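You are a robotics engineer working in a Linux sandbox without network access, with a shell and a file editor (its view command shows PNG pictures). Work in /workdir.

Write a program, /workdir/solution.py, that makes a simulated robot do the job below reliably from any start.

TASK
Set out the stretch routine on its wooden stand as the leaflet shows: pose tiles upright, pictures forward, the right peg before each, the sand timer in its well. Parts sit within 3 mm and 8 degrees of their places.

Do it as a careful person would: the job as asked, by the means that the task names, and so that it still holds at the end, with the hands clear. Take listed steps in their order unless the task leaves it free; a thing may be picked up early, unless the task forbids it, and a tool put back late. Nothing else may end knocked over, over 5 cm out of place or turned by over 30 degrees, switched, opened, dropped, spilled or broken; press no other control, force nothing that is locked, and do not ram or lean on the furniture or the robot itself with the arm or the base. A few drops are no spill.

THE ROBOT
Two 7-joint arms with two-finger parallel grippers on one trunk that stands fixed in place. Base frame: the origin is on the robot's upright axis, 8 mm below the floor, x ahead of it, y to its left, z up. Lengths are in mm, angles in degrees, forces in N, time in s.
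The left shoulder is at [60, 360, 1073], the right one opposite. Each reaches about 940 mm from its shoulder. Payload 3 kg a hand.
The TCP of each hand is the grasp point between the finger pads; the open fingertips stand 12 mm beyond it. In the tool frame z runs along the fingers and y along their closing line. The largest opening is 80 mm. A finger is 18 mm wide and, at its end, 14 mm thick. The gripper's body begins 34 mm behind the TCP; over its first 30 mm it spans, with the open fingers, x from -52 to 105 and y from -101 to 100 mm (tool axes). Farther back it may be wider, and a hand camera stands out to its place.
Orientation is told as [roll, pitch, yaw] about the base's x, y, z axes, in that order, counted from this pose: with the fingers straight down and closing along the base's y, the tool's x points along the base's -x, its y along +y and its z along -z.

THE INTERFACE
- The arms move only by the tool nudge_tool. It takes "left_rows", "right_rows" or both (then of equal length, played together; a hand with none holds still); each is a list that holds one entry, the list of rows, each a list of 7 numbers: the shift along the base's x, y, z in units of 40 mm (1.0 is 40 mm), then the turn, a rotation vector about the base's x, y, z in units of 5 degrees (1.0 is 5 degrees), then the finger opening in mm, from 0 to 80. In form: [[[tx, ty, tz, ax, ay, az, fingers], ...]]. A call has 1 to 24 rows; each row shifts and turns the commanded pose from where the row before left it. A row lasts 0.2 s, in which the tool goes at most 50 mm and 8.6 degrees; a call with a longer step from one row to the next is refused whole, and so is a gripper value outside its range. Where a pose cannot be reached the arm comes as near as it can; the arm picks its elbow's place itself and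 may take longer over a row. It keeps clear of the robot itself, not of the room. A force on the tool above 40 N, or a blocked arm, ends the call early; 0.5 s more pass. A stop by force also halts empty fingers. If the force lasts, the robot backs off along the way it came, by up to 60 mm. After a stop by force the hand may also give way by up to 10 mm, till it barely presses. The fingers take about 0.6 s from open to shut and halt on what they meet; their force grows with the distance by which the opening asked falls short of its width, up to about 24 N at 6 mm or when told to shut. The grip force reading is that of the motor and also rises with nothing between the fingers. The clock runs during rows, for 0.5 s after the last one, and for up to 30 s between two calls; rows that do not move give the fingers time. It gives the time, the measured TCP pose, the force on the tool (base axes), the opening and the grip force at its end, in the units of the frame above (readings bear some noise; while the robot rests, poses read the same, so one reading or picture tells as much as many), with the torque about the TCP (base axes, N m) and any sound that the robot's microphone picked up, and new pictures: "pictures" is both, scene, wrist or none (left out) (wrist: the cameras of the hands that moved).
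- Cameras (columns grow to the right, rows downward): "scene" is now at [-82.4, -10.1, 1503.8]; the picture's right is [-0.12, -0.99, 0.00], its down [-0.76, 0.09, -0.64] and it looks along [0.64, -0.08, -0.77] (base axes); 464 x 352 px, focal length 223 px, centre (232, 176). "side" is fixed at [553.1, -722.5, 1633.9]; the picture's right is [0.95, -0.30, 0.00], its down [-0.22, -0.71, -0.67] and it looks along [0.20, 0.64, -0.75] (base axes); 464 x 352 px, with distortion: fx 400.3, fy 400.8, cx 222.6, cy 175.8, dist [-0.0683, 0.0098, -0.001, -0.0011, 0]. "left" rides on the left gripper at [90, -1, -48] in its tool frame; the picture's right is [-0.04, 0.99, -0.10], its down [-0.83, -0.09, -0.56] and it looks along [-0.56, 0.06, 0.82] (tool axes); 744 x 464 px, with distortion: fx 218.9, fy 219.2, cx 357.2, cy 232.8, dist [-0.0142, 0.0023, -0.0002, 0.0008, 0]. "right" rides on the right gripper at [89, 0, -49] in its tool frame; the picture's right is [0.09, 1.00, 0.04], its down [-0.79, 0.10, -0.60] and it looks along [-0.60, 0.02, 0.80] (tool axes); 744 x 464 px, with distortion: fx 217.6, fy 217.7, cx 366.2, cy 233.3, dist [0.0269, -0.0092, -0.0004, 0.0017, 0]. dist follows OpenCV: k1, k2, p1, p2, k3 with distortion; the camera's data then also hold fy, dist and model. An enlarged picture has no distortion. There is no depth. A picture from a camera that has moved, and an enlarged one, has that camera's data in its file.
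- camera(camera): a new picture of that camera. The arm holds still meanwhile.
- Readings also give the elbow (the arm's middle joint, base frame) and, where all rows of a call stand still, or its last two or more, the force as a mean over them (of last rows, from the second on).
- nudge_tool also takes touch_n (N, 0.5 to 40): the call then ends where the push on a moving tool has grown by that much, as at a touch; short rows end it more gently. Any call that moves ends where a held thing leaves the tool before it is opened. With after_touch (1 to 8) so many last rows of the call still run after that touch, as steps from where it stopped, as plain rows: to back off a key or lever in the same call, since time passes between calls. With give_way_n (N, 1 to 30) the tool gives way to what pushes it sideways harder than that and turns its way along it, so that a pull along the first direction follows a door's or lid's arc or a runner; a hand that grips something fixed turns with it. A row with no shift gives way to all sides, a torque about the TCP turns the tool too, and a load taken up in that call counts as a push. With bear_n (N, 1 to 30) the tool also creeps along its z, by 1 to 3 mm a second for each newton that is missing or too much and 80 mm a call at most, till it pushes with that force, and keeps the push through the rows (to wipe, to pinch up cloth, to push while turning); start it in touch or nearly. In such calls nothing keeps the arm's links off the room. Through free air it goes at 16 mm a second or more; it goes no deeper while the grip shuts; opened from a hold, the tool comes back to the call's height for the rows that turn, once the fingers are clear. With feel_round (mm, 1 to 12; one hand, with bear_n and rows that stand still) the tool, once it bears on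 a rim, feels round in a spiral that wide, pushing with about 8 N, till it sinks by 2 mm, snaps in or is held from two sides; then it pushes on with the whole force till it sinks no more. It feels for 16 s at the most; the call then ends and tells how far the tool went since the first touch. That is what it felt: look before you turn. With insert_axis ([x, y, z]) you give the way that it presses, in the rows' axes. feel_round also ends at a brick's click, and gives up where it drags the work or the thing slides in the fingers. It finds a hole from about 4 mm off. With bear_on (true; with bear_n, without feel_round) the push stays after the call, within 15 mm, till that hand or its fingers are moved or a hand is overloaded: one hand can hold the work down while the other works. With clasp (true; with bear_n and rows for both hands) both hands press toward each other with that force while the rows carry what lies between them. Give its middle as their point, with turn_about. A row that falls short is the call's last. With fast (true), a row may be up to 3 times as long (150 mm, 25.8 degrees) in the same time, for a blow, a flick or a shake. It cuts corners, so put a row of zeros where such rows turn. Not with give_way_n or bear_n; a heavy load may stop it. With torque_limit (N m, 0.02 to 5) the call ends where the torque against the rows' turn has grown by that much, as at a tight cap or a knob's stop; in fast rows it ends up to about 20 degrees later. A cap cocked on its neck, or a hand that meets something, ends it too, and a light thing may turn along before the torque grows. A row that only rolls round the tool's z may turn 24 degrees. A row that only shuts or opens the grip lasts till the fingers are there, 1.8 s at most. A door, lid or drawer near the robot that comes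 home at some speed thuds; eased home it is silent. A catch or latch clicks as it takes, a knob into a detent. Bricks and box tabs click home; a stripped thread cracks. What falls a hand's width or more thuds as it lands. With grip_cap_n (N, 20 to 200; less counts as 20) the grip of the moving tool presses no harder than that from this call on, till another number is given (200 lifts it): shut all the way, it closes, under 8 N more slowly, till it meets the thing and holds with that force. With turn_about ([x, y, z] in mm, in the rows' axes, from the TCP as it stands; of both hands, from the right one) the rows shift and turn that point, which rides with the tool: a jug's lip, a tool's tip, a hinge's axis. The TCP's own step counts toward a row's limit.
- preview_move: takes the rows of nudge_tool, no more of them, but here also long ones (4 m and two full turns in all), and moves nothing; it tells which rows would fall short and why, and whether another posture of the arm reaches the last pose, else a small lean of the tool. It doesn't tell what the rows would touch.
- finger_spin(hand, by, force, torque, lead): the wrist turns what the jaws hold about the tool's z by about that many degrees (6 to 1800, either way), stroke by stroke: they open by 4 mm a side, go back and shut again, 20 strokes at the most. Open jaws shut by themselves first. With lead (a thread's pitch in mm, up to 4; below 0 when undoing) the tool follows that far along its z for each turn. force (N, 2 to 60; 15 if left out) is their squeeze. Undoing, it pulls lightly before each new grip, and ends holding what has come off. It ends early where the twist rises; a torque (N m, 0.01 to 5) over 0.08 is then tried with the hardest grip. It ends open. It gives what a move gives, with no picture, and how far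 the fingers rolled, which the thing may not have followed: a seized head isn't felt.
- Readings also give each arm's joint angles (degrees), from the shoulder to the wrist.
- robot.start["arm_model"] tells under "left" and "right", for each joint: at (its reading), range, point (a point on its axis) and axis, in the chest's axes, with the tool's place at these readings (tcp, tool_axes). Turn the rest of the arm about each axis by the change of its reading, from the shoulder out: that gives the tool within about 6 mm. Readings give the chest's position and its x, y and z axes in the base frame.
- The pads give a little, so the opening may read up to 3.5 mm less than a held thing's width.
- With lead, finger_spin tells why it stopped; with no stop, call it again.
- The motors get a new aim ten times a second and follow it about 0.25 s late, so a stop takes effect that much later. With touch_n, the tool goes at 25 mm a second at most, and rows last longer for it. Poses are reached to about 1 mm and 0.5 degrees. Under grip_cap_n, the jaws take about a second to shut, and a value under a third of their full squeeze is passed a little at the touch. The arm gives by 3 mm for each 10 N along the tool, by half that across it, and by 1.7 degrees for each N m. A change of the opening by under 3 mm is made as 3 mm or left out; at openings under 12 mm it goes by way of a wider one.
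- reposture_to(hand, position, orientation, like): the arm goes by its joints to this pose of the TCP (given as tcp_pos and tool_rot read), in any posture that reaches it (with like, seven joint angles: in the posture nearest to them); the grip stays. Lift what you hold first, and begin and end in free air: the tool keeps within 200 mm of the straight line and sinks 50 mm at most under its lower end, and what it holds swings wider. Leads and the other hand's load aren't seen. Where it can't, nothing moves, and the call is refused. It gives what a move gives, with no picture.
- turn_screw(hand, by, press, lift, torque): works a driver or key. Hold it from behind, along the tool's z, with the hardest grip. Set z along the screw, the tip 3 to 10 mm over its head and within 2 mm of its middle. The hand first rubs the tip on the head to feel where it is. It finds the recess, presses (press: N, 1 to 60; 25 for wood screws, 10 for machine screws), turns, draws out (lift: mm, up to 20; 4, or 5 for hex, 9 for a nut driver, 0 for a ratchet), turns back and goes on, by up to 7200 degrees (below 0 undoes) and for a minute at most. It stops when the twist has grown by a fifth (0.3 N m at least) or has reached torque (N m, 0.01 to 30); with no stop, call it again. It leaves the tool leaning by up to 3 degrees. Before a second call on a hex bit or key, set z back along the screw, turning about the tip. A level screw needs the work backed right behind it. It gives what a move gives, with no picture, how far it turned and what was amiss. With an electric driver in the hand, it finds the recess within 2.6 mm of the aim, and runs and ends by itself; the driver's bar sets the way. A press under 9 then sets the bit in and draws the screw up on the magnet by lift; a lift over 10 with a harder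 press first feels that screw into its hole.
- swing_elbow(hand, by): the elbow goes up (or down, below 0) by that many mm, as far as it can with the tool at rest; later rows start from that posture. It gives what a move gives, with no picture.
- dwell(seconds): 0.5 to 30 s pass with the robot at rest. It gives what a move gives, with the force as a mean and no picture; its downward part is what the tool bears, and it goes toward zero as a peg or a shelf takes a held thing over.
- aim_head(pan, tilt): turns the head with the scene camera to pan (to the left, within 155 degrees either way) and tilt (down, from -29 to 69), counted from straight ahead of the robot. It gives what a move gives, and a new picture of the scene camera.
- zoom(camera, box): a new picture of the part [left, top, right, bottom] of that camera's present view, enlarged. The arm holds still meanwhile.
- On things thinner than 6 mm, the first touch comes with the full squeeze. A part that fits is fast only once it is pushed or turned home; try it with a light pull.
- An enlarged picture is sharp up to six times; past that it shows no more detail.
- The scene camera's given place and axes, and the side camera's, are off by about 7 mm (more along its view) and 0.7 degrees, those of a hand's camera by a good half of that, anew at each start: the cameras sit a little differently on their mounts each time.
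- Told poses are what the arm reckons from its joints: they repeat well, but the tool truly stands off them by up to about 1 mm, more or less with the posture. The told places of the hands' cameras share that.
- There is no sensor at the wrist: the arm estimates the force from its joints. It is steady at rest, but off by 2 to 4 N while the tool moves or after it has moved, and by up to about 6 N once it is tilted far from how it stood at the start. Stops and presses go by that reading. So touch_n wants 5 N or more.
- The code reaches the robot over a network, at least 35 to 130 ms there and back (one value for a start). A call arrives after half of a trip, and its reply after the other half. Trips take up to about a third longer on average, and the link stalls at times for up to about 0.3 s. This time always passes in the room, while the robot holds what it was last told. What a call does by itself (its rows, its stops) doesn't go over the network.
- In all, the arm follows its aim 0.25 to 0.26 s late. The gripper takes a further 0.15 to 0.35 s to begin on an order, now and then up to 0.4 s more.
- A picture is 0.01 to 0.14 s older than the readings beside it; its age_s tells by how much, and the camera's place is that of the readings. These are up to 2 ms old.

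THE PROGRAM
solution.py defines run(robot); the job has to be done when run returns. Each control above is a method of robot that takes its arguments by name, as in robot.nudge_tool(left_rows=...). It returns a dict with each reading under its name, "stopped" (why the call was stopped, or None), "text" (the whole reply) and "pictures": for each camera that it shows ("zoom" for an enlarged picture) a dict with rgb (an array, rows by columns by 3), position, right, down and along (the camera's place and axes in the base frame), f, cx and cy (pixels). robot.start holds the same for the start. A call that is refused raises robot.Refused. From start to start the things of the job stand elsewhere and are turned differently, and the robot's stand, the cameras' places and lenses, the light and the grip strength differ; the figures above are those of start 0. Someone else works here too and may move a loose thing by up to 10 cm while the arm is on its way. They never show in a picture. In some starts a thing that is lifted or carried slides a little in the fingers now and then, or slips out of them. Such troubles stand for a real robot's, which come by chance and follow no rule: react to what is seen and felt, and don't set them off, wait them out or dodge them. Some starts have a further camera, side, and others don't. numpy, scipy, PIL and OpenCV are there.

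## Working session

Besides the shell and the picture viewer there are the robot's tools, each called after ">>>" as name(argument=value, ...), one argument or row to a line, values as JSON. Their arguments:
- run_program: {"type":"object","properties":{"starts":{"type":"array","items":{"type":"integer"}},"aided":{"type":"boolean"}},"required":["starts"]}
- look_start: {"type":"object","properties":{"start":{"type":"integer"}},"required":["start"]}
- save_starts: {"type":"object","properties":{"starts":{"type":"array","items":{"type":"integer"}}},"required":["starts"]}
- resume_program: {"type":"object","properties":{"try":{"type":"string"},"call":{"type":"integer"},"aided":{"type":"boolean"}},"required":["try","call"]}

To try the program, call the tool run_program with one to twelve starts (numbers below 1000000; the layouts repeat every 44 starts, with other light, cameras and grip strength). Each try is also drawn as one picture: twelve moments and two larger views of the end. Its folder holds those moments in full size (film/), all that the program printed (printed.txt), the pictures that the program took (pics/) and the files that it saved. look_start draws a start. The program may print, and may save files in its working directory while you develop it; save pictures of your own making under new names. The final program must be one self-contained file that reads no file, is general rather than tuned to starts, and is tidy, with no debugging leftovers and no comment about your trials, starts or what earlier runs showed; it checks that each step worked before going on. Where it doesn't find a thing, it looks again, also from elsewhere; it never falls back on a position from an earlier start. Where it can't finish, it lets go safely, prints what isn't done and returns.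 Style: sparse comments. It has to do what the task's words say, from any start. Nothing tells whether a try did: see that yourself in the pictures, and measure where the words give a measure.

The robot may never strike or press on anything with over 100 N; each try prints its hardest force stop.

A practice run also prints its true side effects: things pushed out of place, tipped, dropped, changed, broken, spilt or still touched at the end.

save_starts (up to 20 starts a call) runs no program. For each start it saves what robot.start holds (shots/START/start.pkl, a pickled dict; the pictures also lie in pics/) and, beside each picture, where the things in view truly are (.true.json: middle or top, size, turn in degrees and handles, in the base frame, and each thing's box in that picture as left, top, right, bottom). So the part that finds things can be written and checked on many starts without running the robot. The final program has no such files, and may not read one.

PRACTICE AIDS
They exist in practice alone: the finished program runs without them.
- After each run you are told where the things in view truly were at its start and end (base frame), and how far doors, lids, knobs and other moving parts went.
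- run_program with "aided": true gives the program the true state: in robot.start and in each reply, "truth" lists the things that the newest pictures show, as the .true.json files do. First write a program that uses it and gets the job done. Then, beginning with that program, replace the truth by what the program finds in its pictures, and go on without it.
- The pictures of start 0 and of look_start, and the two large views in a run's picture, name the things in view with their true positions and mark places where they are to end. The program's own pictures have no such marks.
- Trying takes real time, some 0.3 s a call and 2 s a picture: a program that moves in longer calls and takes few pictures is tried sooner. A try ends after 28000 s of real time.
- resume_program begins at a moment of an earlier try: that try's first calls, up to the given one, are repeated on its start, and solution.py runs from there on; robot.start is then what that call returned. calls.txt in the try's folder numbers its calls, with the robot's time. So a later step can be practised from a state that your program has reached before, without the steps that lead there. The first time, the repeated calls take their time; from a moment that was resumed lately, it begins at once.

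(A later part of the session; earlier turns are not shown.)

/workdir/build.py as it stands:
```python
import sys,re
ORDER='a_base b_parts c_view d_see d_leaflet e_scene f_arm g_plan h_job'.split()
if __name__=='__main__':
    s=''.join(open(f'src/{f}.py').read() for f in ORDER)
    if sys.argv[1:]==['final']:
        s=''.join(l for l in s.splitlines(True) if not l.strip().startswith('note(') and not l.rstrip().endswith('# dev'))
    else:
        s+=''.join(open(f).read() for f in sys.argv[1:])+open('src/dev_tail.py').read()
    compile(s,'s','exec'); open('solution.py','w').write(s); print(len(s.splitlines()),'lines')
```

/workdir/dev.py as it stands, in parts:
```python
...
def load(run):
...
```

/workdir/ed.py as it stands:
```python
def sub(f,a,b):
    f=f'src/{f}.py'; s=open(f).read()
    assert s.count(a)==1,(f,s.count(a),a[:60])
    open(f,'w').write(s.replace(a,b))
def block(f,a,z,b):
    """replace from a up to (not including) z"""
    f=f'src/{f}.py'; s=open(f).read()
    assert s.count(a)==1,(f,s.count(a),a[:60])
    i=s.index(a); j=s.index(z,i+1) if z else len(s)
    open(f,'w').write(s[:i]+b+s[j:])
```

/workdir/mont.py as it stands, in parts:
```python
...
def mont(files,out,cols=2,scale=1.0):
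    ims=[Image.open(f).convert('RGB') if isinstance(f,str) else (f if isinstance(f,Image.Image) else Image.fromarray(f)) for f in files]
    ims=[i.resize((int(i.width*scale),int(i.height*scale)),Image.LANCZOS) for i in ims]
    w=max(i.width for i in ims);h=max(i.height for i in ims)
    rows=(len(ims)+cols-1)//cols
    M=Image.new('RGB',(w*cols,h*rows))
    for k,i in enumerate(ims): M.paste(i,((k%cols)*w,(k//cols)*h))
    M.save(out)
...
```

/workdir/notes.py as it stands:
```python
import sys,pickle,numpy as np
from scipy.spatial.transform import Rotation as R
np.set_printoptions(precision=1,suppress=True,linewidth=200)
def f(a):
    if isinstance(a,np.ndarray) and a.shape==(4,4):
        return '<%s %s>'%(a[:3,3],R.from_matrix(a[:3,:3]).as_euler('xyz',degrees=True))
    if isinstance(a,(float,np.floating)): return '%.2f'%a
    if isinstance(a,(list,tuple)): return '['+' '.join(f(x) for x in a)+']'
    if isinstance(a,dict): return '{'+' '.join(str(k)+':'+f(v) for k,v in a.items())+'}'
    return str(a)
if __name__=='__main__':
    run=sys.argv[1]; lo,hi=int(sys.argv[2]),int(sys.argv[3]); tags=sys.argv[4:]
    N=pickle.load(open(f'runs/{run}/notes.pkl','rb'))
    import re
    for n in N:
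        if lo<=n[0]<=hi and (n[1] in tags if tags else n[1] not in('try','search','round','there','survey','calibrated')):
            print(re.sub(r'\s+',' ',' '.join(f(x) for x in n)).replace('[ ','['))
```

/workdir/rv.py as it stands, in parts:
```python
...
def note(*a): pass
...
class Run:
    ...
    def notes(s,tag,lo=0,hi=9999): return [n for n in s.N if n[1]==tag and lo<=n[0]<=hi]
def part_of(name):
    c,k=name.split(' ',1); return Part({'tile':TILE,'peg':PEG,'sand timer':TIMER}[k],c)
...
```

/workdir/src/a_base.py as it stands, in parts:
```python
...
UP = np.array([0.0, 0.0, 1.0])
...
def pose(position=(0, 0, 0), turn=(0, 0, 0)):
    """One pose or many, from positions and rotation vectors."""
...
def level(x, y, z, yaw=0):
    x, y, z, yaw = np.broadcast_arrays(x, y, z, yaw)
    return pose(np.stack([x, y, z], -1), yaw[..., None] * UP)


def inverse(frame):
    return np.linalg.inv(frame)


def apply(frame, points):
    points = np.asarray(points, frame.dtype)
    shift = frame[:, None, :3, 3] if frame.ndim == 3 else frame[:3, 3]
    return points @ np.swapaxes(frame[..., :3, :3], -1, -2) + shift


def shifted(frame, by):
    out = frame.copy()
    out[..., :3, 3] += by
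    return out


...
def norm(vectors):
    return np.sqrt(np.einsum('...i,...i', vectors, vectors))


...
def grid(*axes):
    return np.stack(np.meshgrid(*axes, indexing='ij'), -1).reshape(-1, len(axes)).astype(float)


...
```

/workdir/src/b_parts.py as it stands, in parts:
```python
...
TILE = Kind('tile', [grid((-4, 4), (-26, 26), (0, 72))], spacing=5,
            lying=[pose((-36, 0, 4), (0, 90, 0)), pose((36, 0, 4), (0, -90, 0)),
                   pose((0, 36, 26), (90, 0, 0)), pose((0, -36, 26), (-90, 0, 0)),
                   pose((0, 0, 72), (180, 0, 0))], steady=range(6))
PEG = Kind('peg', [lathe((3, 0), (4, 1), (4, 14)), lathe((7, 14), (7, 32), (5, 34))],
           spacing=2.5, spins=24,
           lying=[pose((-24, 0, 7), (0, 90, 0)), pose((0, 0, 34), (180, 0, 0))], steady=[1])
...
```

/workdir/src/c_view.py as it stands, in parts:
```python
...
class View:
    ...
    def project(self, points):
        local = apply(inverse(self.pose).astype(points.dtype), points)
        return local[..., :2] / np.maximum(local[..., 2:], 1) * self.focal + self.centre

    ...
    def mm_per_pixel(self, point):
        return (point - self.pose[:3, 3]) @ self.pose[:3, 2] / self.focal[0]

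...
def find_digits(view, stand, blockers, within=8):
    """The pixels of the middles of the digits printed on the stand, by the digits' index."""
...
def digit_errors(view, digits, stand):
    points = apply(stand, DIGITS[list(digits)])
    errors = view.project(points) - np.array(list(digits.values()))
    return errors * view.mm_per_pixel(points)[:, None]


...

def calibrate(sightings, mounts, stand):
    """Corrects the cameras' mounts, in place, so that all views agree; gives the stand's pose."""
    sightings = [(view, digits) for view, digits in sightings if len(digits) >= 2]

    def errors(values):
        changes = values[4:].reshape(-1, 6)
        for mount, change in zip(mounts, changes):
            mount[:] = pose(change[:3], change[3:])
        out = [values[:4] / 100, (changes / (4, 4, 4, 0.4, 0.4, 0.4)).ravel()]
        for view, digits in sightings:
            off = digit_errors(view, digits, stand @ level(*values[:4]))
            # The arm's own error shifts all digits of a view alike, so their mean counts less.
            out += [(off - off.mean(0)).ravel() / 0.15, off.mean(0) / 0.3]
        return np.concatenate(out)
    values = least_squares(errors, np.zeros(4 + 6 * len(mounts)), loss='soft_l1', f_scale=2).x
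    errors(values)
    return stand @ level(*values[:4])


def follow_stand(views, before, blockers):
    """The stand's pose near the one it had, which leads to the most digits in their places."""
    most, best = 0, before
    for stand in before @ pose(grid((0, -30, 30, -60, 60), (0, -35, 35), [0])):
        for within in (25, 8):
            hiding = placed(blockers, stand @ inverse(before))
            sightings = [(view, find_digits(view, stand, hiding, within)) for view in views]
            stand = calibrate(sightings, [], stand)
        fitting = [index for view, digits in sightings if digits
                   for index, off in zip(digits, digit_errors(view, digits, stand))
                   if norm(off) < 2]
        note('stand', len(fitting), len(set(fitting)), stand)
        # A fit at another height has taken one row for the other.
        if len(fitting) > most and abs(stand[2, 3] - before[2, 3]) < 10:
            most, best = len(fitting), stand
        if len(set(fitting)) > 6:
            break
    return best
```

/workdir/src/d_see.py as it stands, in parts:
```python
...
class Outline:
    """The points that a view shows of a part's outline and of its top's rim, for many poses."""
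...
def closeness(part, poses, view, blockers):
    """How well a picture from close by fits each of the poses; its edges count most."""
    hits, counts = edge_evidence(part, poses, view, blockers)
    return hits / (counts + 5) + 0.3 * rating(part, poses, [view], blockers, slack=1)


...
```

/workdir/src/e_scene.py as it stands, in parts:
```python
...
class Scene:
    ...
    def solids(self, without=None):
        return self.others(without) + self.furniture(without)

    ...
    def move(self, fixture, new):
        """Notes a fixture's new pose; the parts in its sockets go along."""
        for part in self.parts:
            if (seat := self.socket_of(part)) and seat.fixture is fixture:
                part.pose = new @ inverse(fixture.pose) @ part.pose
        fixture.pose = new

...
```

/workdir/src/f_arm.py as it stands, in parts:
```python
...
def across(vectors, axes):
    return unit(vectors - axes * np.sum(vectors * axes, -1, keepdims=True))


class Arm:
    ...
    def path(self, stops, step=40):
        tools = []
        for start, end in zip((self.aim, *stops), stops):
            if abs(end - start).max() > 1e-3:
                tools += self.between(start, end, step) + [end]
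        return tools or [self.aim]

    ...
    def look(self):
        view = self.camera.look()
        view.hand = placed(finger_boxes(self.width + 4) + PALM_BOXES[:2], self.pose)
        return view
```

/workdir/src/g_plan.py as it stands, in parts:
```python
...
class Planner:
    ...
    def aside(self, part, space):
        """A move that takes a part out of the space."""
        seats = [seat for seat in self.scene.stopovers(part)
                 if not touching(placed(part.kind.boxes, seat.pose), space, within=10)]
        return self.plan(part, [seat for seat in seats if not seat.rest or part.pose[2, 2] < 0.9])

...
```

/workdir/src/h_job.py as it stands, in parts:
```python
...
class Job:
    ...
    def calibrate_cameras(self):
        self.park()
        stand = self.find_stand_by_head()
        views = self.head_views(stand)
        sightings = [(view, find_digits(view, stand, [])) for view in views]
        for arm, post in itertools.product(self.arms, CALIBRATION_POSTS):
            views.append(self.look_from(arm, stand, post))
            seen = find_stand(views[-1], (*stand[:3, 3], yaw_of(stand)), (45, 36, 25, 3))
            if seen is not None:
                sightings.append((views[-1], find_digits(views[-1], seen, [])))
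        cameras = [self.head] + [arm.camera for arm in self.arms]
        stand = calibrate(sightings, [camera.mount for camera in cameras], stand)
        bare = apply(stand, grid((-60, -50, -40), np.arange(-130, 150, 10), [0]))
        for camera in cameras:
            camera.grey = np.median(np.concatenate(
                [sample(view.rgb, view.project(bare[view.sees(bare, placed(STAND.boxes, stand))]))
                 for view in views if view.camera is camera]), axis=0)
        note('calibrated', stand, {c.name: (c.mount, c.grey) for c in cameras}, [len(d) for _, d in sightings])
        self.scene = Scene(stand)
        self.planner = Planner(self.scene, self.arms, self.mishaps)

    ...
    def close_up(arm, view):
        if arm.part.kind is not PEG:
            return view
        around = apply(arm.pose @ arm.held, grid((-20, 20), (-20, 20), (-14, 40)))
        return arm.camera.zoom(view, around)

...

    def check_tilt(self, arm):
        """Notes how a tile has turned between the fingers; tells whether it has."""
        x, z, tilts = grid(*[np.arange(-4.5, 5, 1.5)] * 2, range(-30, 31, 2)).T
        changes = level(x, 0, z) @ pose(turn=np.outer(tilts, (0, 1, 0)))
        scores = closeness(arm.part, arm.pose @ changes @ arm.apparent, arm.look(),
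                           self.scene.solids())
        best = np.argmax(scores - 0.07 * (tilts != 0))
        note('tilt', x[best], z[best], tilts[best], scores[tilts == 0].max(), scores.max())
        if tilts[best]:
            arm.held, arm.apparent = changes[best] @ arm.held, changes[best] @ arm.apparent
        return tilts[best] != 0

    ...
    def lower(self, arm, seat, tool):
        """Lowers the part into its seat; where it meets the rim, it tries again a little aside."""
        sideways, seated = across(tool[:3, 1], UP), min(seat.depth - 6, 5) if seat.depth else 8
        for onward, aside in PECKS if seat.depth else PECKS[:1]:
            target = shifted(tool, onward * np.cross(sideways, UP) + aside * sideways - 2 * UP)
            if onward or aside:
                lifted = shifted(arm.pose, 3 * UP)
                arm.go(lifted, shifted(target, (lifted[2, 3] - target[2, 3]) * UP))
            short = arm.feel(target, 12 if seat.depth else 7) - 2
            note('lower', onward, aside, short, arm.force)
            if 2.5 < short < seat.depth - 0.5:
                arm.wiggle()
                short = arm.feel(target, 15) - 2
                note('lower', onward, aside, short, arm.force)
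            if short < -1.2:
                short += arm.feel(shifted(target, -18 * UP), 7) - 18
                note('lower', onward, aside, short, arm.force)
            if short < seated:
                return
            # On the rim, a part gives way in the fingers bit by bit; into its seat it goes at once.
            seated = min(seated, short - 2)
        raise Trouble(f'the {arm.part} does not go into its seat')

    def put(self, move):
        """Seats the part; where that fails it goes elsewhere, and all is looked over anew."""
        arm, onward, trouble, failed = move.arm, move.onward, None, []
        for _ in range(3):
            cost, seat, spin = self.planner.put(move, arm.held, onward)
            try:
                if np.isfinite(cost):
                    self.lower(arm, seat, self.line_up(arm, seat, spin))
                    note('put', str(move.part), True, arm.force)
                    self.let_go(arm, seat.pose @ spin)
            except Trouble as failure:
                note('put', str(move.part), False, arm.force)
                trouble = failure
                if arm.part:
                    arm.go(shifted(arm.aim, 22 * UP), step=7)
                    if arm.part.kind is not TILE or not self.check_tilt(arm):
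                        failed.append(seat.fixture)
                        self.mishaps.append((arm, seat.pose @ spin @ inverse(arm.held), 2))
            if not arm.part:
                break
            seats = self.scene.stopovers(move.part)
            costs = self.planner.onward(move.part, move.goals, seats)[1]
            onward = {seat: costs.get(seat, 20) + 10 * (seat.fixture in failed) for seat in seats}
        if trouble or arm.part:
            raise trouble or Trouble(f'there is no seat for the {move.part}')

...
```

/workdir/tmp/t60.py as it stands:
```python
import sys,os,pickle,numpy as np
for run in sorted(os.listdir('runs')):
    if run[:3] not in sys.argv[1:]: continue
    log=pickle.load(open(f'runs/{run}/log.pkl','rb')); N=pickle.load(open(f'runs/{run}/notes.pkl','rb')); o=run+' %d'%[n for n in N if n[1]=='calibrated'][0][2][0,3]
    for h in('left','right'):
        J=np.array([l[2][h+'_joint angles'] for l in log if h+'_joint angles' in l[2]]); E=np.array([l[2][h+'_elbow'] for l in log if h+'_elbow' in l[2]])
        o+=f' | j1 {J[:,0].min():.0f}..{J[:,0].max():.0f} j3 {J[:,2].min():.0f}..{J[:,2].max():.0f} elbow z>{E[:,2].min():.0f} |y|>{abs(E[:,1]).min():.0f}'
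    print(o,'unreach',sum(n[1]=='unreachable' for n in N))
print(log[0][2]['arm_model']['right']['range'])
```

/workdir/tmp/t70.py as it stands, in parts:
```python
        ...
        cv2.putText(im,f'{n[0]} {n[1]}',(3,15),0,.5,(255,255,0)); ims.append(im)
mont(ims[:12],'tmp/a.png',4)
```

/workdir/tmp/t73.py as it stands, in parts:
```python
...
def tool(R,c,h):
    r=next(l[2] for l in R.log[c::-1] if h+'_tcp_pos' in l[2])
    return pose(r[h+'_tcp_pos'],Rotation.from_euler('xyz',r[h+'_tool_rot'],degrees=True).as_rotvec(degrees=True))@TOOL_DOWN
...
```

```bash
cd /workdir && cat > tmp/t75.py <<'E'
import sys,glob; sys.path.insert(0,'.'); sys.path.insert(0,'tmp')
from rv import *
from multiprocessing import Pool
def one(d):
    R=Run(d[5:]); c=R.notes('calibrated')[0]
    V=[R.view(p['call']) for p in R.pics if 0<p['call']<=c[0] and (p['cam']!='scene' or p['zoom'])][-10:]
    refs=[(n,R.view(n[0])) for n in R.notes('reference') if n[2].endswith('peg') and n[3][2,2]>.9]
    refs=[r for h in('left','right') for r in [r for r in refs if r[1].camera.name==h][:4]]
    S=[(v,find_digits(v,R.stand,[])) for v in V]; O=[]
    for n,v in refs:
        held=inverse(v.tool)@n[3]; sh=grid(*[np.arange(-3.2,3.3,.4)]*3)
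        s=closeness(part_of(n[2]),v.tool@pose(sh)@held,v,[])-.002*norm(sh)**2; w=np.exp(80*(s-s.max())); o=w@sh/w.sum()
        # where the peg's heart is in the camera's frame, where it is in the told camera frame
        O.append((v.camera.name,apply(inverse(v.pose)@v.tool@pose(o)@held,PEG.heart),apply(held,PEG.heart),inverse(v.tool)@v.told))
    for v in V: v.rgb=v.pic=None
    return d[5:],R.C,R.stand,S,O
if __name__=='__main__':
    with Pool(2) as P: res=P.map(one,sorted(sum((glob.glob(f'runs/{b}*') for b in sys.argv[1:]),[])),1)
    pickle.dump(res,open('tmp/cal.pkl','wb'))
E
cat > tmp/t76.py <<'E'
import sys; sys.path.insert(0,'.')
from rv import *
from multiprocessing import Pool
np.set_printoptions(precision=2,suppress=True,linewidth=200)
res=pickle.load(open('tmp/cal.pkl','rb'))
def cal(sightings,cameras,stand,stray,mean):
    sightings = [(view, digits) for view, digits in sightings if len(digits) >= 2]
    def errors(values):
        changes = values[4:].reshape(-1, 9); strays={}
        for camera, change in zip(cameras, changes):
            camera.mount,strays[camera] = pose(change[:3], change[3:6]),change[6:]
        out = [values[:4] / 100, (changes / (4, 4, 4, 0.4, 0.4, 0.4,*stray)).ravel()]
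        for view, digits in sightings:
            off = digit_errors(view, digits, shifted(stand @ level(*values[:4]),strays[view.camera]))
            out += [(off - off.mean(0)).ravel() / 0.15, off.mean(0) / mean]
        return np.concatenate(out)
    values = least_squares(errors, np.zeros(4 + 9 * len(cameras)), loss='soft_l1', f_scale=2).x
    errors(values)
def test(cfg):
    E=[]
    for name,C,stand,S,O in res:
        cal(S,list(C.values()),stand,*cfg)
        for h in('left','right'):
            e=[apply(T@C[h].mount,q)-p for k,q,p,T in O if k==h]
            if len(e)>1: E.append(np.median(e,0))
    E=np.array(E); return cfg,len(E),E.mean(0),E.std(0),abs(E).max(0)
if __name__=='__main__':
    with Pool(2) as P:
        for r in P.imap(test,eval(sys.argv[1])): print(*r,flush=True)
E
OMP_NUM_THREADS=1 python tmp/t75.py 018 019 020 021 && OMP_NUM_THREADS=1 python tmp/t76.py "[((.01,.01,.01),.3),((.6,.6,.6),.3),((.6,.6,.01),.3),((.3,.6,.3),.3),((.6,.6,.6),.2),((.4,.4,.4),.3)]"
```

```text
((0.01, 0.01, 0.01), 0.3) 90 [-0.07 -0.03  0.09] [0.4  0.32 0.47] [1.45 2.3  2.11]
((0.6, 0.6, 0.6), 0.3) 90 [-0.05 -0.01  0.11] [0.4  0.18 0.56] [1.38 0.78 2.79]
((0.6, 0.6, 0.01), 0.3) 90 [-0.05 -0.01  0.1 ] [0.39 0.18 0.47] [1.28 0.76 2.03]
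((0.3, 0.6, 0.3), 0.3) 90 [-0.05 -0.01  0.1 ] [0.39 0.18 0.49] [1.31 0.76 2.38]
((0.6, 0.6, 0.6), 0.2) 90 [-0.06 -0.01  0.13] [0.4  0.18 0.58] [1.34 0.7  3.22]
((0.4, 0.4, 0.4), 0.3) 90 [-0.05 -0.01  0.11] [0.39 0.18 0.51] [1.35 0.77 2.56]
```

```bash
cd /workdir && cat > tmp/e2.py <<'E'
import sys; sys.path.insert(0,'.')
from ed import *
block('c_view','def calibrate(sightings, mounts, stand):','def follow_stand','''def calibrate(sightings, cameras, stand):
    """Corrects the cameras' mounts so that all views agree; gives the stand's pose.

    As each arm reckons its place a little wrongly, each camera may find the stand a little aside.
    """
    sightings = [(view, digits) for view, digits in sightings if len(digits) >= 2]

    def errors(values):
        changes, asides = values[4:].reshape(-1, 8), {}
        for camera, change in zip(cameras, changes):
            camera.mount, asides[camera] = pose(change[:3], change[3:6]), (*change[6:], 0)
        out = [values[:4] / 100, (changes / (4, 4, 4, 0.4, 0.4, 0.4, 0.6, 0.6)).ravel()]
        for view, digits in sightings:
            found = shifted(stand @ level(*values[:4]), asides.get(view.camera, 0))
            off = digit_errors(view, digits, found)
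            # The arm's own error shifts all digits of a view alike, so their mean counts less.
            out += [(off - off.mean(0)).ravel() / 0.15, off.mean(0) / 0.3]
        return np.concatenate(out)
    values = least_squares(errors, np.zeros(4 + 8 * len(cameras)), loss='soft_l1', f_scale=2).x
    errors(values)
    return stand @ level(*values[:4])


''')
sub('h_job','calibrate(sightings, [camera.mount for camera in cameras], stand)','calibrate(sightings, cameras, stand)')
E
python tmp/e2.py && python build.py && cat > tmp/t77.py <<'E'
import sys; sys.path.insert(0,'.')
from rv import *
res=pickle.load(open('tmp/cal.pkl','rb'))
for name,C,stand,S,O in res[-12:][:3]:
    st=calibrate(S,list(C.values()),stand); print(name,(st-stand)[:3,3].round(1),(calibrate(S,[],st)-st)[:3,3].round(1),(calibrate([],[],st)-st)[:3,3].round(1),[np.median([apply(T@C[h].mount,q)-p for k,q,p,T in O if k==h],0).round(1) for h in('left','right')])
E
python tmp/t77.py; python notes.py 021_start62 395 420 hold lower gripped put | cut -c1-150;  python notes.py 021_start62 0 2000 trouble regrip | cut -c1-150
```

```text
1967 lines
021_start132 [-0.1 -1.   0.2] [-0.   0.5 -0.1] [0. 0. 0.] [array([ 0. , -0.1, -0.2]), array([ 0. , -0.3,  0.3])]
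021_start133 [-0.1  0.1 -0.1] [ 0.1 -0.1  0. ] [0. 0. 0.] [array([-0. , -0.1,  0. ]), array([-0.3, -0. , -0.2])]
021_start142 [-0.  -0.1 -0. ] [0. 0. 0.] [0. 0. 0.] [array([-0.2, -0.3,  0.1]), array([0.1, 0.2, 0. ])]
404 gripped orange tile 0.09 51.20 [1.3 -0.6 0.7]
407 hold orange tile <[757. -190.5 835.9] [0.1 -0. 6.4]> [-1. 0. 1.] 0.79 0.82
410 hold orange tile <[880.7 151. 874.1] [0.1 -0. 6.4]> [-15. 0. 8.] 0.58 0.73
413 hold orange tile <[881.8 149.9 868.6] [0.1 -0. 6.8]> [2. 0. -1.] 0.75 0.77
415 lower 0 0 -2.60 [0.5 0. 1.3]
416 lower 0 0 -11.50 [1.1 0.5 1.8]
416 put orange tile True [1.1 0.5 1.8]
140 trouble the red peg has slipped out of the fingers
803 regrip False
806 trouble the red peg could not be lifted safely
```

```bash
cd /workdir && cat > tmp/t78.py <<'E'
import sys; sys.path.insert(0,'.')
from rv import *
res={r[0]:r for r in pickle.load(open('tmp/cal.pkl','rb'))}; ims=[]
x, z, tilts = grid(*[np.arange(-4, 4.1, 1)] * 2, range(-30, 31, 2)).T
changes = level(x, 0, z) @ pose(turn=np.outer(tilts, (0, 1, 0)))
for run,lo,hi in (('021_start132',380,700),('017_start103',800,850),('020_start136',350,600)):
    R=Run(run)
    if run in res:
        name,C,stand,S,O=res[run]; calibrate(S,list(C.values()),stand)
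        for k in C: R.C[k].mount=C[k].mount
    o=[]
    for n in R.notes('hold',lo,hi):
        if n[2].endswith('tile'): continue
        v=R.view(n[0]); p=part_of(n[2]); PP=v.tool@changes@inverse(v.tool)@n[3]
        s=closeness(p,PP,v,[]); b=s.argmax(); g=s.max()-s[tilts==0].max(); o.append('%d:%d/%.2f'%(n[0],tilts[b],g))
        if g>.05:
            P=PP[b]; h=apply(P,p.kind.heart)
            k=300/((70 if p.kind is PEG else 140)/v.mm_per_pixel(h)); m=v.project(h); A=np.array([[k,0,150-k*m[0]],[0,k,150-k*m[1]]])
            im=cv2.warpAffine((v.rgb/v.camera.grey*115).clip(0,255).astype(np.uint8),A,(300,300),flags=cv2.INTER_CUBIC)
            for q in Outline(p,P[None],v,[]).pixels: cv2.circle(im,tuple(int(x) for x in ((q*k+A[:,2])*8).round()),8,(0,255,0),-1,cv2.LINE_AA,3)
            cv2.putText(im,o[-1],(3,15),0,.5,(255,255,0)); ims.append(im)
    print(run,*o)
mont(ims[:10],'tmp/a.png',5)
E
OMP_NUM_THREADS=1 python tmp/t78.py
```

```text
021_start132 397:0/0.00 401:2/0.00 405:0/0.00 426:0/0.00 431:22/0.01 435:-2/0.03 482:8/0.10 487:8/0.07 491:8/0.07 509:0/0.00 513:0/0.00 517:0/0.00 535:0/0.00 538:0/0.00 542:-2/0.01 562:-2/0.02 566:0/0.00 570:-6/0.04 589:-12/0.14 593:-10/0.13 649:-2/0.02 655:2/0.03 659:-10/0.03 678:-8/0.08 683:-4/0.09 687:-4/0.11
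017_start103 813:4/0.10 818:12/0.03 822:4/0.10
020_start136 352:0/0.00 356:0/0.00 373:0/0.00 377:0/0.00 381:0/0.00 398:0/0.00 402:0/0.00 406:-24/0.06 423:2/0.00 427:0/0.00 431:0/0.00 448:-26/0.14 451:-26/0.15 455:-16/0.13 472:0/0.00 475:0/0.00 479:2/0.01 499:0/0.00 502:0/0.00 506:0/0.00 524:0/0.00 527:0/0.00 531:0/0.00 547:0/0.00 549:0/0.00 552:0/0.00
```

View /workdir/tmp/a.png

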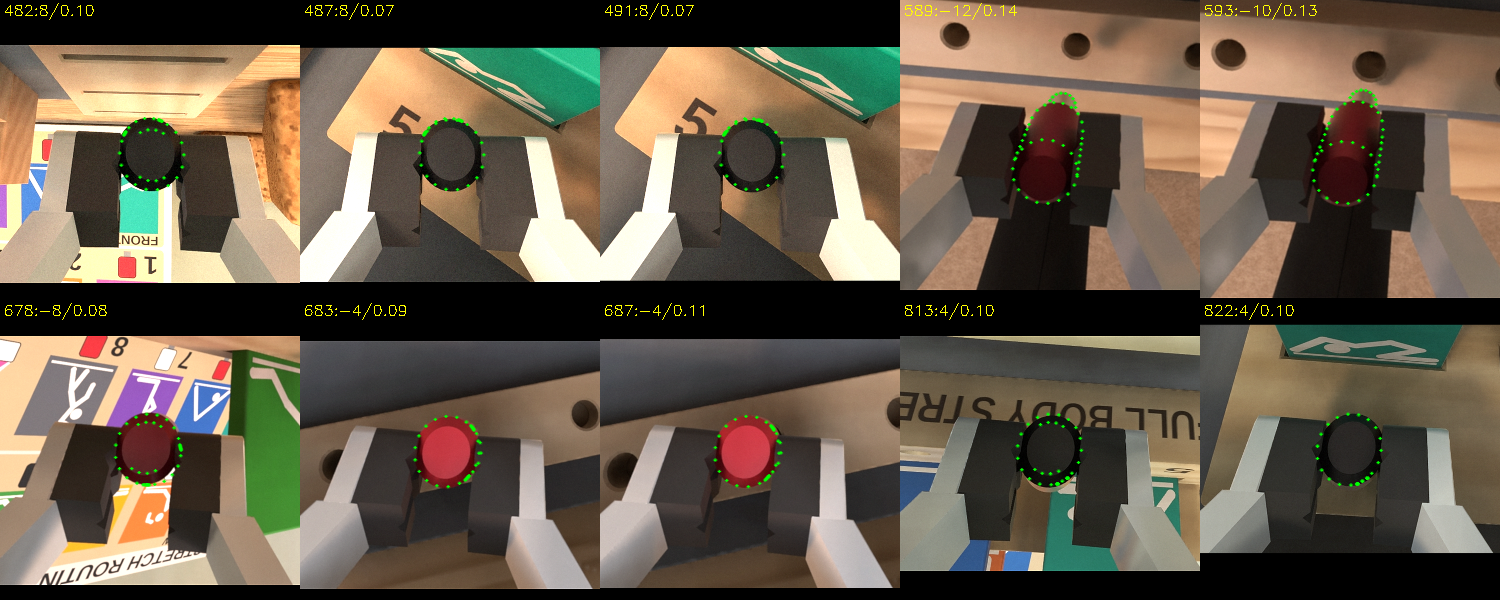

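```bash
cd /workdir && cat > tmp/e3.py <<'E'
import sys; sys.path.insert(0,'.')
from ed import *
block('h_job','    def check_tilt(self, arm):','        best = np.argmax(scores - 0.07','''    def check_tilt(self, arm):
        """Notes how the part has turned between the fingers; tells whether it has."""
        x, z, tilts = grid(range(-4, 5), range(-4, 5), range(-30, 31, 2)).T
        changes = level(x, 0, z) @ pose(turn=np.outer(tilts, (0, 1, 0)))
        scores = closeness(arm.part, arm.pose @ changes @ arm.apparent,
                           self.close_up(arm, arm.look()), self.scene.solids())
''')
sub('h_job','if arm.part.kind is not TILE or not self.check_tilt(arm):','if not self.check_tilt(arm):')
sub('h_job','''        sideways, seated = across(tool[:3, 1], UP), min(seat.depth - 6, 5) if seat.depth else 8
''','''        sideways, rim = across(tool[:3, 1], UP), None
''')
sub('h_job','''            if short < seated:
                return
            # On the rim, a part gives way in the fingers bit by bit; into its seat it goes at once.
            seated = min(seated, short - 2)
''','''            if short < (min(seat.depth - 6, 5) if seat.depth else 8):
                return
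            # Where the rim seems to sink, the part is giving way between the fingers.
            rim = rim or min(short, seat.depth)
            if short < rim - 2.5:
                break
''')
E
python tmp/e3.py && python build.py && sed -n '/def lower/,/def set_down/p' src/h_job.py
```

```text
1969 lines
    def lower(self, arm, seat, tool):
        """Lowers the part into its seat; where it meets the rim, it tries again a little aside."""
        sideways, rim = across(tool[:3, 1], UP), None
        for onward, aside in PECKS if seat.depth else PECKS[:1]:
            target = shifted(tool, onward * np.cross(sideways, UP) + aside * sideways - 2 * UP)
            if onward or aside:
                lifted = shifted(arm.pose, 3 * UP)
                arm.go(lifted, shifted(target, (lifted[2, 3] - target[2, 3]) * UP))
            short = arm.feel(target, 12 if seat.depth else 7) - 2
            note('lower', onward, aside, short, arm.force)
            if 2.5 < short < seat.depth - 0.5:
                arm.wiggle()
                short = arm.feel(target, 15) - 2
                note('lower', onward, aside, short, arm.force)
            if short < -1.2:
                short += arm.feel(shifted(target, -18 * UP), 7) - 18
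                note('lower', onward, aside, short, arm.force)
            if short < (min(seat.depth - 6, 5) if seat.depth else 8):
                return
            # Where the rim seems to sink, the part is giving way between the fingers.
            rim = rim or min(short, seat.depth)
            if short < rim - 2.5:
                break
        raise Trouble(f'the {arm.part} does not go into its seat')

    def put(self, move):
        """Seats the part; where that fails it goes elsewhere, and all is looked over anew."""
        arm, onward, trouble, failed = move.arm, move.onward, None, []
        for _ in range(3):
            cost, seat, spin = self.planner.put(move, arm.held, onward)
            try:
                if np.isfinite(cost):
                    self.lower(arm, seat, self.line_up(arm, seat, spin))
                    note('put', str(move.part), True, arm.force)
                    self.let_go(arm, seat.pose @ spin)
            except Trouble as failure:
                note('put', str(move.part), False, arm.force)
                trouble = failure
                if arm.part:
                    arm.go(shifted(arm.aim, 22 * UP), step=7)
                    if not self.check_tilt(arm):
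                        failed.append(seat.fixture)
                        self.mishaps.append((arm, seat.pose @ spin @ inverse(arm.held), 2))
            if not arm.part:
                break
            seats = self.scene.stopovers(move.part)
            costs = self.planner.onward(move.part, move.goals, seats)[1]
            onward = {seat: costs.get(seat, 20) + 10 * (seat.fixture in failed) for seat in seats}
        if trouble or arm.part:
            raise trouble or Trouble(f'there is no seat for the {move.part}')

    def set_down(self, arm):
```

```bash
cd /workdir && cat build.py && cat > tmp/x_tilt.py <<'E'


_take = Job.take
_count = Counter()
def take(self, move):
    ok = _take(self, move)
    if ok:
        _count[move.part.kind] += 1
        tilt = {(TILE, 2): 12, (TILE, 6): -10, (PEG, 2): 16, (PEG, 6): -16}.get((move.part.kind, _count[move.part.kind]))
        if tilt:
            change = pose(turn=(0, tilt, 0))
            move.arm.held, move.arm.apparent = change @ move.arm.held, change @ move.arm.apparent
            note('falsetilt', str(move.part), tilt)
    return ok
Job.take = take
E
python build.py tmp/x_tilt.py
```

```text
import sys,re
ORDER='a_base b_parts c_view d_see d_leaflet e_scene f_arm g_plan h_job'.split()
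if __name__=='__main__':
    s=''.join(open(f'src/{f}.py').read() for f in ORDER)
    if sys.argv[1:]==['final']:
        s=''.join(l for l in s.splitlines(True) if not l.strip().startswith('note(') and not l.rstrip().endswith('# dev'))
    else:
        s+=''.join(open(f).read() for f in sys.argv[1:])+open('src/dev_tail.py').read()
    compile(s,'s','exec'); open('solution.py','w').write(s); print(len(s.splitlines()),'lines')
1984 lines
```

>>> run_program(
  starts=[150,151,152,153],
)

```text
start 150: the program ran to its end; ended at 2049 s after 1158 calls; force stops 0; side effects: none; picture: runs/022_start150/film.png
truly, at the start (base frame, mm): cobra pose tile middle [820.0, -184.0, 858.0], turned 96.0 degrees; left twist pose tile middle [943.0, -171.0, 858.0], turned 96.0 degrees; right twist pose tile middle [704.0, 310.0, 858.0], turned 96.0 degrees; half plank pose tile middle [758.0, -191.0, 858.0], turned 96.0 degrees; child pose tile middle [765.0, 317.0, 858.0], turned -84.0 degrees; down dog pose tile middle [889.0, 330.0, 858.0], turned 96.0 degrees; tall kneeling pose tile middle [827.0, 324.0, 858.0], turned -84.0 degrees; side bend pose tile middle [881.0, -177.0, 858.0], turned 96.0 degrees; breath peg middle [703.0, 205.0, 840.0], turned 2.0 degrees; breath peg middle [717.0, 79.0, 840.0], turned 58.0 degrees; breath peg middle [708.0, 163.0, 840.0], turned -153.0 degrees; breath peg middle [730.0, -46.0, 840.0], turned -66.0 degrees; breath peg middle [721.0, 38.0, 840.0], turned -122.0 degrees; breath peg middle [766.0, -119.0, 826.0], turned -129.0 degrees; breath peg middle [726.0, -4.0, 840.0], turned 28.0 degrees; breath peg middle [712.0, 121.0, 840.0], turned -149.0 degrees
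truly, at the end (base frame, mm): cobra pose tile middle [907.0, 226.0, 891.0], turned -83.0 degrees; left twist pose tile middle [916.0, 153.0, 891.0], turned -83.0 degrees; right twist pose tile middle [925.0, 79.0, 891.0], turned -83.0 degrees; half plank pose tile middle [934.0, 5.0, 891.0], turned -83.0 degrees; child pose tile middle [844.0, 218.0, 863.0], turned -83.0 degrees; down dog pose tile middle [853.0, 145.0, 863.0], turned -83.0 degrees; tall kneeling pose tile middle [861.0, 72.0, 863.0], turned -83.0 degrees; side bend pose tile middle [870.0, -1.0, 863.0], turned -83.0 degrees; breath peg middle [821.0, 141.0, 846.0], turned -15.0 degrees; breath peg middle [884.0, 149.0, 874.0], turned 69.0 degrees; breath peg middle [830.0, 68.0, 846.0], turned -154.0 degrees; breath peg middle [812.0, 215.0, 846.0], turned -68.0 degrees; breath peg middle [902.0, 2.0, 874.0], turned -106.0 degrees; breath peg middle [838.0, -5.0, 846.0], turned 40.0 degrees; breath peg middle [893.0, 76.0, 874.0], turned 31.0 degrees; breath peg middle [875.0, 222.0, 874.0], turned -151.0 degrees
the purple tile has slipped out of the fingers
the purple tile does not go into its seat
the red peg has slipped out of the fingers
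the green tile does not go into its seat
the orange tile has slipped out of the fingers
the black peg does not seem to be where it was
real 2534 in calls 1907 cpu 574

start 151: the program ran to its end; ended at 1493 s after 862 calls; force stops 0; side effects: none; picture: runs/022_start151/film.png
truly, at the start (base frame, mm): cobra pose tile middle [632.0, -269.0, 851.0], turned -89.0 degrees; left twist pose tile middle [687.0, 236.0, 851.0], turned -89.0 degrees; right twist pose tile middle [756.0, -267.0, 851.0], turned -89.0 degrees; half plank pose tile middle [563.0, 234.0, 851.0], turned -89.0 degrees; child pose tile middle [694.0, -268.0, 851.0], turned -89.0 degrees; down dog pose tile middle [749.0, 237.0, 851.0], turned -89.0 degrees; tall kneeling pose tile middle [625.0, 235.0, 851.0], turned -89.0 degrees; side bend pose tile middle [570.0, -270.0, 851.0], turned -89.0 degrees; breath peg middle [553.0, 87.0, 833.0], turned -89.0 degrees; breath peg middle [554.0, 3.0, 833.0], turned -89.0 degrees; breath peg middle [556.0, -123.0, 833.0], turned -89.0 degrees; breath peg middle [571.0, 160.0, 829.0], turned 81.0 degrees; breath peg middle [556.0, -81.0, 833.0], turned -89.0 degrees; breath peg middle [567.0, -198.0, 829.0], turned -24.0 degrees; breath peg middle [554.0, 45.0, 833.0], turned -89.0 degrees; breath peg middle [555.0, -39.0, 833.0], turned -89.0 degrees
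truly, at the end (base frame, mm): cobra pose tile middle [759.0, 131.0, 884.0], turned -89.0 degrees; left twist pose tile middle [760.0, 56.0, 884.0], turned -89.0 degrees; right twist pose tile middle [761.0, -18.0, 884.0], turned -89.0 degrees; half plank pose tile middle [762.0, -92.0, 884.0], turned -89.0 degrees; child pose tile middle [695.0, 129.0, 856.0], turned -89.0 degrees; down dog pose tile middle [696.0, 55.0, 856.0], turned -88.0 degrees; tall kneeling pose tile middle [697.0, -18.0, 856.0], turned -89.0 degrees; side bend pose tile middle [698.0, -93.0, 856.0], turned -89.0 degrees; breath peg middle [664.0, 55.0, 839.0], turned -92.0 degrees; breath peg middle [729.0, -18.0, 867.0], turned -87.0 degrees; breath peg middle [666.0, -19.0, 839.0], turned -88.0 degrees; breath peg middle [663.0, 128.0, 839.0], turned -44.0 degrees; breath peg middle [730.0, -93.0, 867.0], turned -87.0 degrees; breath peg middle [666.0, -94.0, 839.0], turned -71.0 degrees; breath peg middle [728.0, 56.0, 867.0], turned -89.0 degrees; breath peg middle [727.0, 130.0, 867.0], turned -87.0 degrees
the left arm did not get there: out of reach
the green tile does not go into its seat
the left arm did not get there: out of reach
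the black peg does not seem to be where it was
real 1825 in calls 1480 cpu 281

start 152: the program ran to its end; ended at 1609 s after 858 calls; force stops 0; side effects: none; picture: runs/022_start152/film.png
truly, at the start (base frame, mm): cobra pose tile middle [618.0, -269.0, 846.0], turned -91.0 degrees; left twist pose tile middle [689.0, 234.0, 846.0], turned -91.0 degrees; right twist pose tile middle [742.0, -271.0, 846.0], turned -91.0 degrees; half plank pose tile middle [565.0, 236.0, 846.0], turned -91.0 degrees; child pose tile middle [680.0, -270.0, 846.0], turned -91.0 degrees; down dog pose tile middle [751.0, 233.0, 846.0], turned -91.0 degrees; tall kneeling pose tile middle [627.0, 235.0, 846.0], turned -91.0 degrees; side bend pose tile middle [556.0, -268.0, 846.0], turned -91.0 degrees; breath peg middle [550.0, 90.0, 828.0], turned -91.0 degrees; breath peg middle [569.0, 2.0, 824.0], turned 21.0 degrees; breath peg middle [547.0, -120.0, 828.0], turned -91.0 degrees; breath peg middle [557.0, 157.0, 824.0], turned 164.0 degrees; breath peg middle [547.0, -78.0, 828.0], turned -91.0 degrees; breath peg middle [546.0, -162.0, 828.0], turned -91.0 degrees; breath peg middle [571.0, 44.0, 824.0], turned 141.0 degrees; breath peg middle [548.0, -36.0, 828.0], turned -91.0 degrees
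truly, at the end (base frame, mm): cobra pose tile middle [758.0, 126.0, 879.0], turned -92.0 degrees; left twist pose tile middle [757.0, 52.0, 879.0], turned -91.0 degrees; right twist pose tile middle [756.0, -22.0, 879.0], turned -91.0 degrees; half plank pose tile middle [755.0, -96.0, 879.0], turned -91.0 degrees; child pose tile middle [694.0, 127.0, 851.0], turned -91.0 degrees; down dog pose tile middle [693.0, 54.0, 851.0], turned -91.0 degrees; tall kneeling pose tile middle [691.0, -22.0, 851.0], turned -91.0 degrees; side bend pose tile middle [690.0, -96.0, 851.0], turned -91.0 degrees; breath peg middle [661.0, 54.0, 834.0], turned -91.0 degrees; breath peg middle [660.0, -20.0, 834.0], turned -164.0 degrees; breath peg middle [725.0, 52.0, 862.0], turned -61.0 degrees; breath peg middle [663.0, 127.0, 834.0], turned -86.0 degrees; breath peg middle [722.0, -95.0, 862.0], turned -91.0 degrees; breath peg middle [726.0, 126.0, 862.0], turned -101.0 degrees; breath peg middle [724.0, -21.0, 862.0], turned 142.0 degrees; breath peg middle [658.0, -94.0, 834.0], turned -73.0 degrees
the orange tile does not go into its seat
the blue tile does not go into its seat
the orange tile does not seem to be where it was
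the red peg has slipped out of the fingers
real 1943 in calls 1562 cpu 323

start 153: the program ran to its end; ended at 1555 s after 889 calls; force stops 0; side effects: none; picture: runs/022_start153/film.png
truly, at the start (base frame, mm): cobra pose tile middle [665.0, -353.0, 845.0], turned -93.0 degrees; left twist pose tile middle [750.0, 148.0, 845.0], turned -93.0 degrees; right twist pose tile middle [789.0, -358.0, 845.0], turned -93.0 degrees; half plank pose tile middle [626.0, 154.0, 845.0], turned -93.0 degrees; child pose tile middle [727.0, -355.0, 845.0], turned -93.0 degrees; down dog pose tile middle [812.0, 145.0, 845.0], turned -93.0 degrees; tall kneeling pose tile middle [688.0, 151.0, 845.0], turned -93.0 degrees; side bend pose tile middle [603.0, -350.0, 845.0], turned -93.0 degrees; breath peg middle [608.0, 7.0, 827.0], turned -93.0 degrees; breath peg middle [604.0, -76.0, 827.0], turned -93.0 degrees; breath peg middle [598.0, -202.0, 827.0], turned -93.0 degrees; breath peg middle [602.0, 72.0, 827.0], turned -129.0 degrees; breath peg middle [600.0, -160.0, 827.0], turned -93.0 degrees; breath peg middle [596.0, -244.0, 827.0], turned -93.0 degrees; breath peg middle [606.0, -35.0, 827.0], turned -93.0 degrees; breath peg middle [602.0, -118.0, 827.0], turned -93.0 degrees
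truly, at the end (base frame, mm): cobra pose tile middle [817.0, 38.0, 878.0], turned -93.0 degrees; left twist pose tile middle [813.0, -37.0, 878.0], turned -93.0 degrees; right twist pose tile middle [810.0, -110.0, 878.0], turned -92.0 degrees; half plank pose tile middle [806.0, -183.0, 878.0], turned -93.0 degrees; child pose tile middle [752.0, 41.0, 850.0], turned -93.0 degrees; down dog pose tile middle [749.0, -33.0, 850.0], turned -93.0 degrees; tall kneeling pose tile middle [746.0, -107.0, 850.0], turned -93.0 degrees; side bend pose tile middle [742.0, -180.0, 850.0], turned -93.0 degrees; breath peg middle [784.0, 40.0, 861.0], turned -94.0 degrees; breath peg middle [781.0, -34.0, 861.0], turned -109.0 degrees; breath peg middle [714.0, -106.0, 833.0], turned -92.0 degrees; breath peg middle [720.0, 42.0, 833.0], turned 163.0 degrees; breath peg middle [774.0, -182.0, 861.0], turned -77.0 degrees; breath peg middle [717.0, -31.0, 833.0], turned 178.0 degrees; breath peg middle [778.0, -109.0, 861.0], turned -92.0 degrees; breath peg middle [710.0, -179.0, 833.0], turned -78.0 degrees
the orange tile does not seem to be where it was
the right arm did not get there: out of reach
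real 2008 in calls 1597 cpu 354
```

```bash
cd /workdir && cat > tmp/t79.py <<'E'
import sys,pickle,glob,numpy as np
for d in sorted(glob.glob(f'runs/{sys.argv[1]}*')):
    N=pickle.load(open(d+'/notes.pkl','rb')); on=False; o=[]
    for n in N:
        if n[1]=='falsetilt': on=True; o.append(f'\n {d[-3:]} {n[0]} {n[2]} {n[3]}:')
        elif on:
            if n[1]=='hold': o.append('h%s%.2f'%(n[4][::2].astype(int).tolist() if np.linalg.norm(n[4])>2.1 else '',n[6]))
            if n[1]=='lower': o.append('%.1f'%n[4])
            if n[1]=='tilt': o.append('TILT(%d,%d,%d %.2f>%.2f)'%n[2:])
            if n[1]=='put': o.append('put%d:%s'%(n[0],n[3]))
            if n[1]=='trouble': o.append('TROUBLE '+n[2][-25:])
            if n[1] in('move','survey'): on=False
    print(*o)
E
python tmp/t79.py 022; for s in 151 153; do python notes.py 022_start$s 0 2000 trouble; done; python tmp/t60.py 022 | cut -c1-160
```

```text
 150 92 purple tile 12: h[-3, 3]0.81 h[-3, 3]0.86 16.0 15.2 10.1 put105:False TILT(3,-2,-26 0.70>0.86) h[2, -1]0.86 h[2, -1]0.83 -2.3 -4.0 put117:True TROUBLE does not go into its seat 
 150 233 red peg 16: h0.48 h0.45 0.8 put243:True 
 150 364 green tile -10: h[-1, -3]0.61 h[-2, -3]0.62 9.2 8.8 8.4 5.3 put381:False TILT(0,-2,16 0.41>0.92) h0.83 h0.84 -0.6 put391:True TROUBLE does not go into its seat 
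 150 687 black peg -16: h0.54 h0.57 12.9 5.7 5.2 5.0 5.1 4.7 put710:True

 151 93 orange tile 12: h[-2, 2]0.67 h[-4, 2]0.68 13.0 12.3 11.5 10.3 8.0 8.2 put112:False TROUBLE t get there: out of reach 
 151 218 green tile -10: h[4, -2]0.56 h[4, -2]0.54 13.5 13.2 13.1 12.8 12.9 12.5 12.3 11.7 11.8 10.8 11.0 10.6 put248:False TILT(1,-1,16 0.41>0.91) h0.97 h0.93 -1.5 -1.1 put259:True TROUBLE does not go into its seat 
 151 411 white peg 16: h0.43 h0.48 12.2 9.1 put424:False TILT(3,2,0 0.34>0.40) h0.43 h0.41 -0.6 put437:True TROUBLE t get there: out of reach 
 151 557 black peg -16: h0.64 h0.64 12.8 5.7 5.2 4.5 put574:True

 152 91 orange tile 12: h[-2, 2]0.54 h[-2, -3]0.60 14.5 13.1 12.3 10.9 9.5 5.8 put110:False TILT(2,1,0 0.49>0.49) h[4, -1]0.41 h[1, 3]0.51 -1.5 -2.2 put123:True TROUBLE does not go into its seat 
 152 228 blue tile -10: h0.47 h[-3, 1]0.49 13.7 13.5 13.5 13.1 13.7 13.8 13.8 13.2 13.1 13.2 13.1 12.4 13.3 13.4 put266:False TILT(-2,2,8 0.53>0.81) h[-2, 1]0.74 h0.69 -2.4 -4.9 put276:True TROUBLE does not go into its seat 
 152 438 white peg 16: h0.38 h0.47 12.9 3.5 put450:True 
 152 551 red peg -16: h[-2, 1]0.64 h0.64 10.5 3.7 put562:True

 153 89 orange tile 12: h[-4, 2]0.54 h[-4, 2]0.63 14.5 13.9 13.0 12.5 9.1 4.7 put110:True 
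 153 227 teal tile -10: h[-2, -1]0.51 h[-2, -1]0.62 15.4 14.9 14.6 13.3 8.4 8.3 put246:False TROUBLE t get there: out of reach 
 153 434 white peg 16: h0.40 h0.40 7.3 6.1 2.5 put449:True 
 153 546 red peg -16: h0.53 h0.59 11.4 6.7 6.3 5.7 6.6 6.3 0.1 put569:True
113 trouble the left arm did not get there: out of reach
261 trouble the green tile does not go into its seat
439 trouble the left arm did not get there: out of reach
768 trouble the black peg does not seem to be where it was
121 trouble the orange tile does not seem to be where it was
247 trouble the right arm did not get there: out of reach
022_start150 823 | j1 -44..76 j3 -82..36 elbow z>1055 |y|>75 | j1 -47..54 j3 -43..37 elbow z>1101 |y|>144 unreach 0
022_start151 659 | j1 -24..61 j3 -37..46 elbow z>1145 |y|>108 | j1 -27..83 j3 -53..45 elbow z>1127 |y|>67 unreach 0
022_start152 653 | j1 -144..81 j3 -54..133 elbow z>1117 |y|>119 | j1 -20..119 j3 -147..46 elbow z>1153 |y|>75 unreach 0
022_start153 707 | j1 -26..82 j3 -61..39 elbow z>1146 |y|>66 | j1 -70..86 j3 -67..60 elbow z>1134 |y|>60 unreach 0
[[-164.0, 164.0], [-99.0, 99.0], [-164.0, 164.0], [6.0, 174.0], [-164.0, 164.0], [-33.0, 179.0], [-209.0, 119.0]]
```

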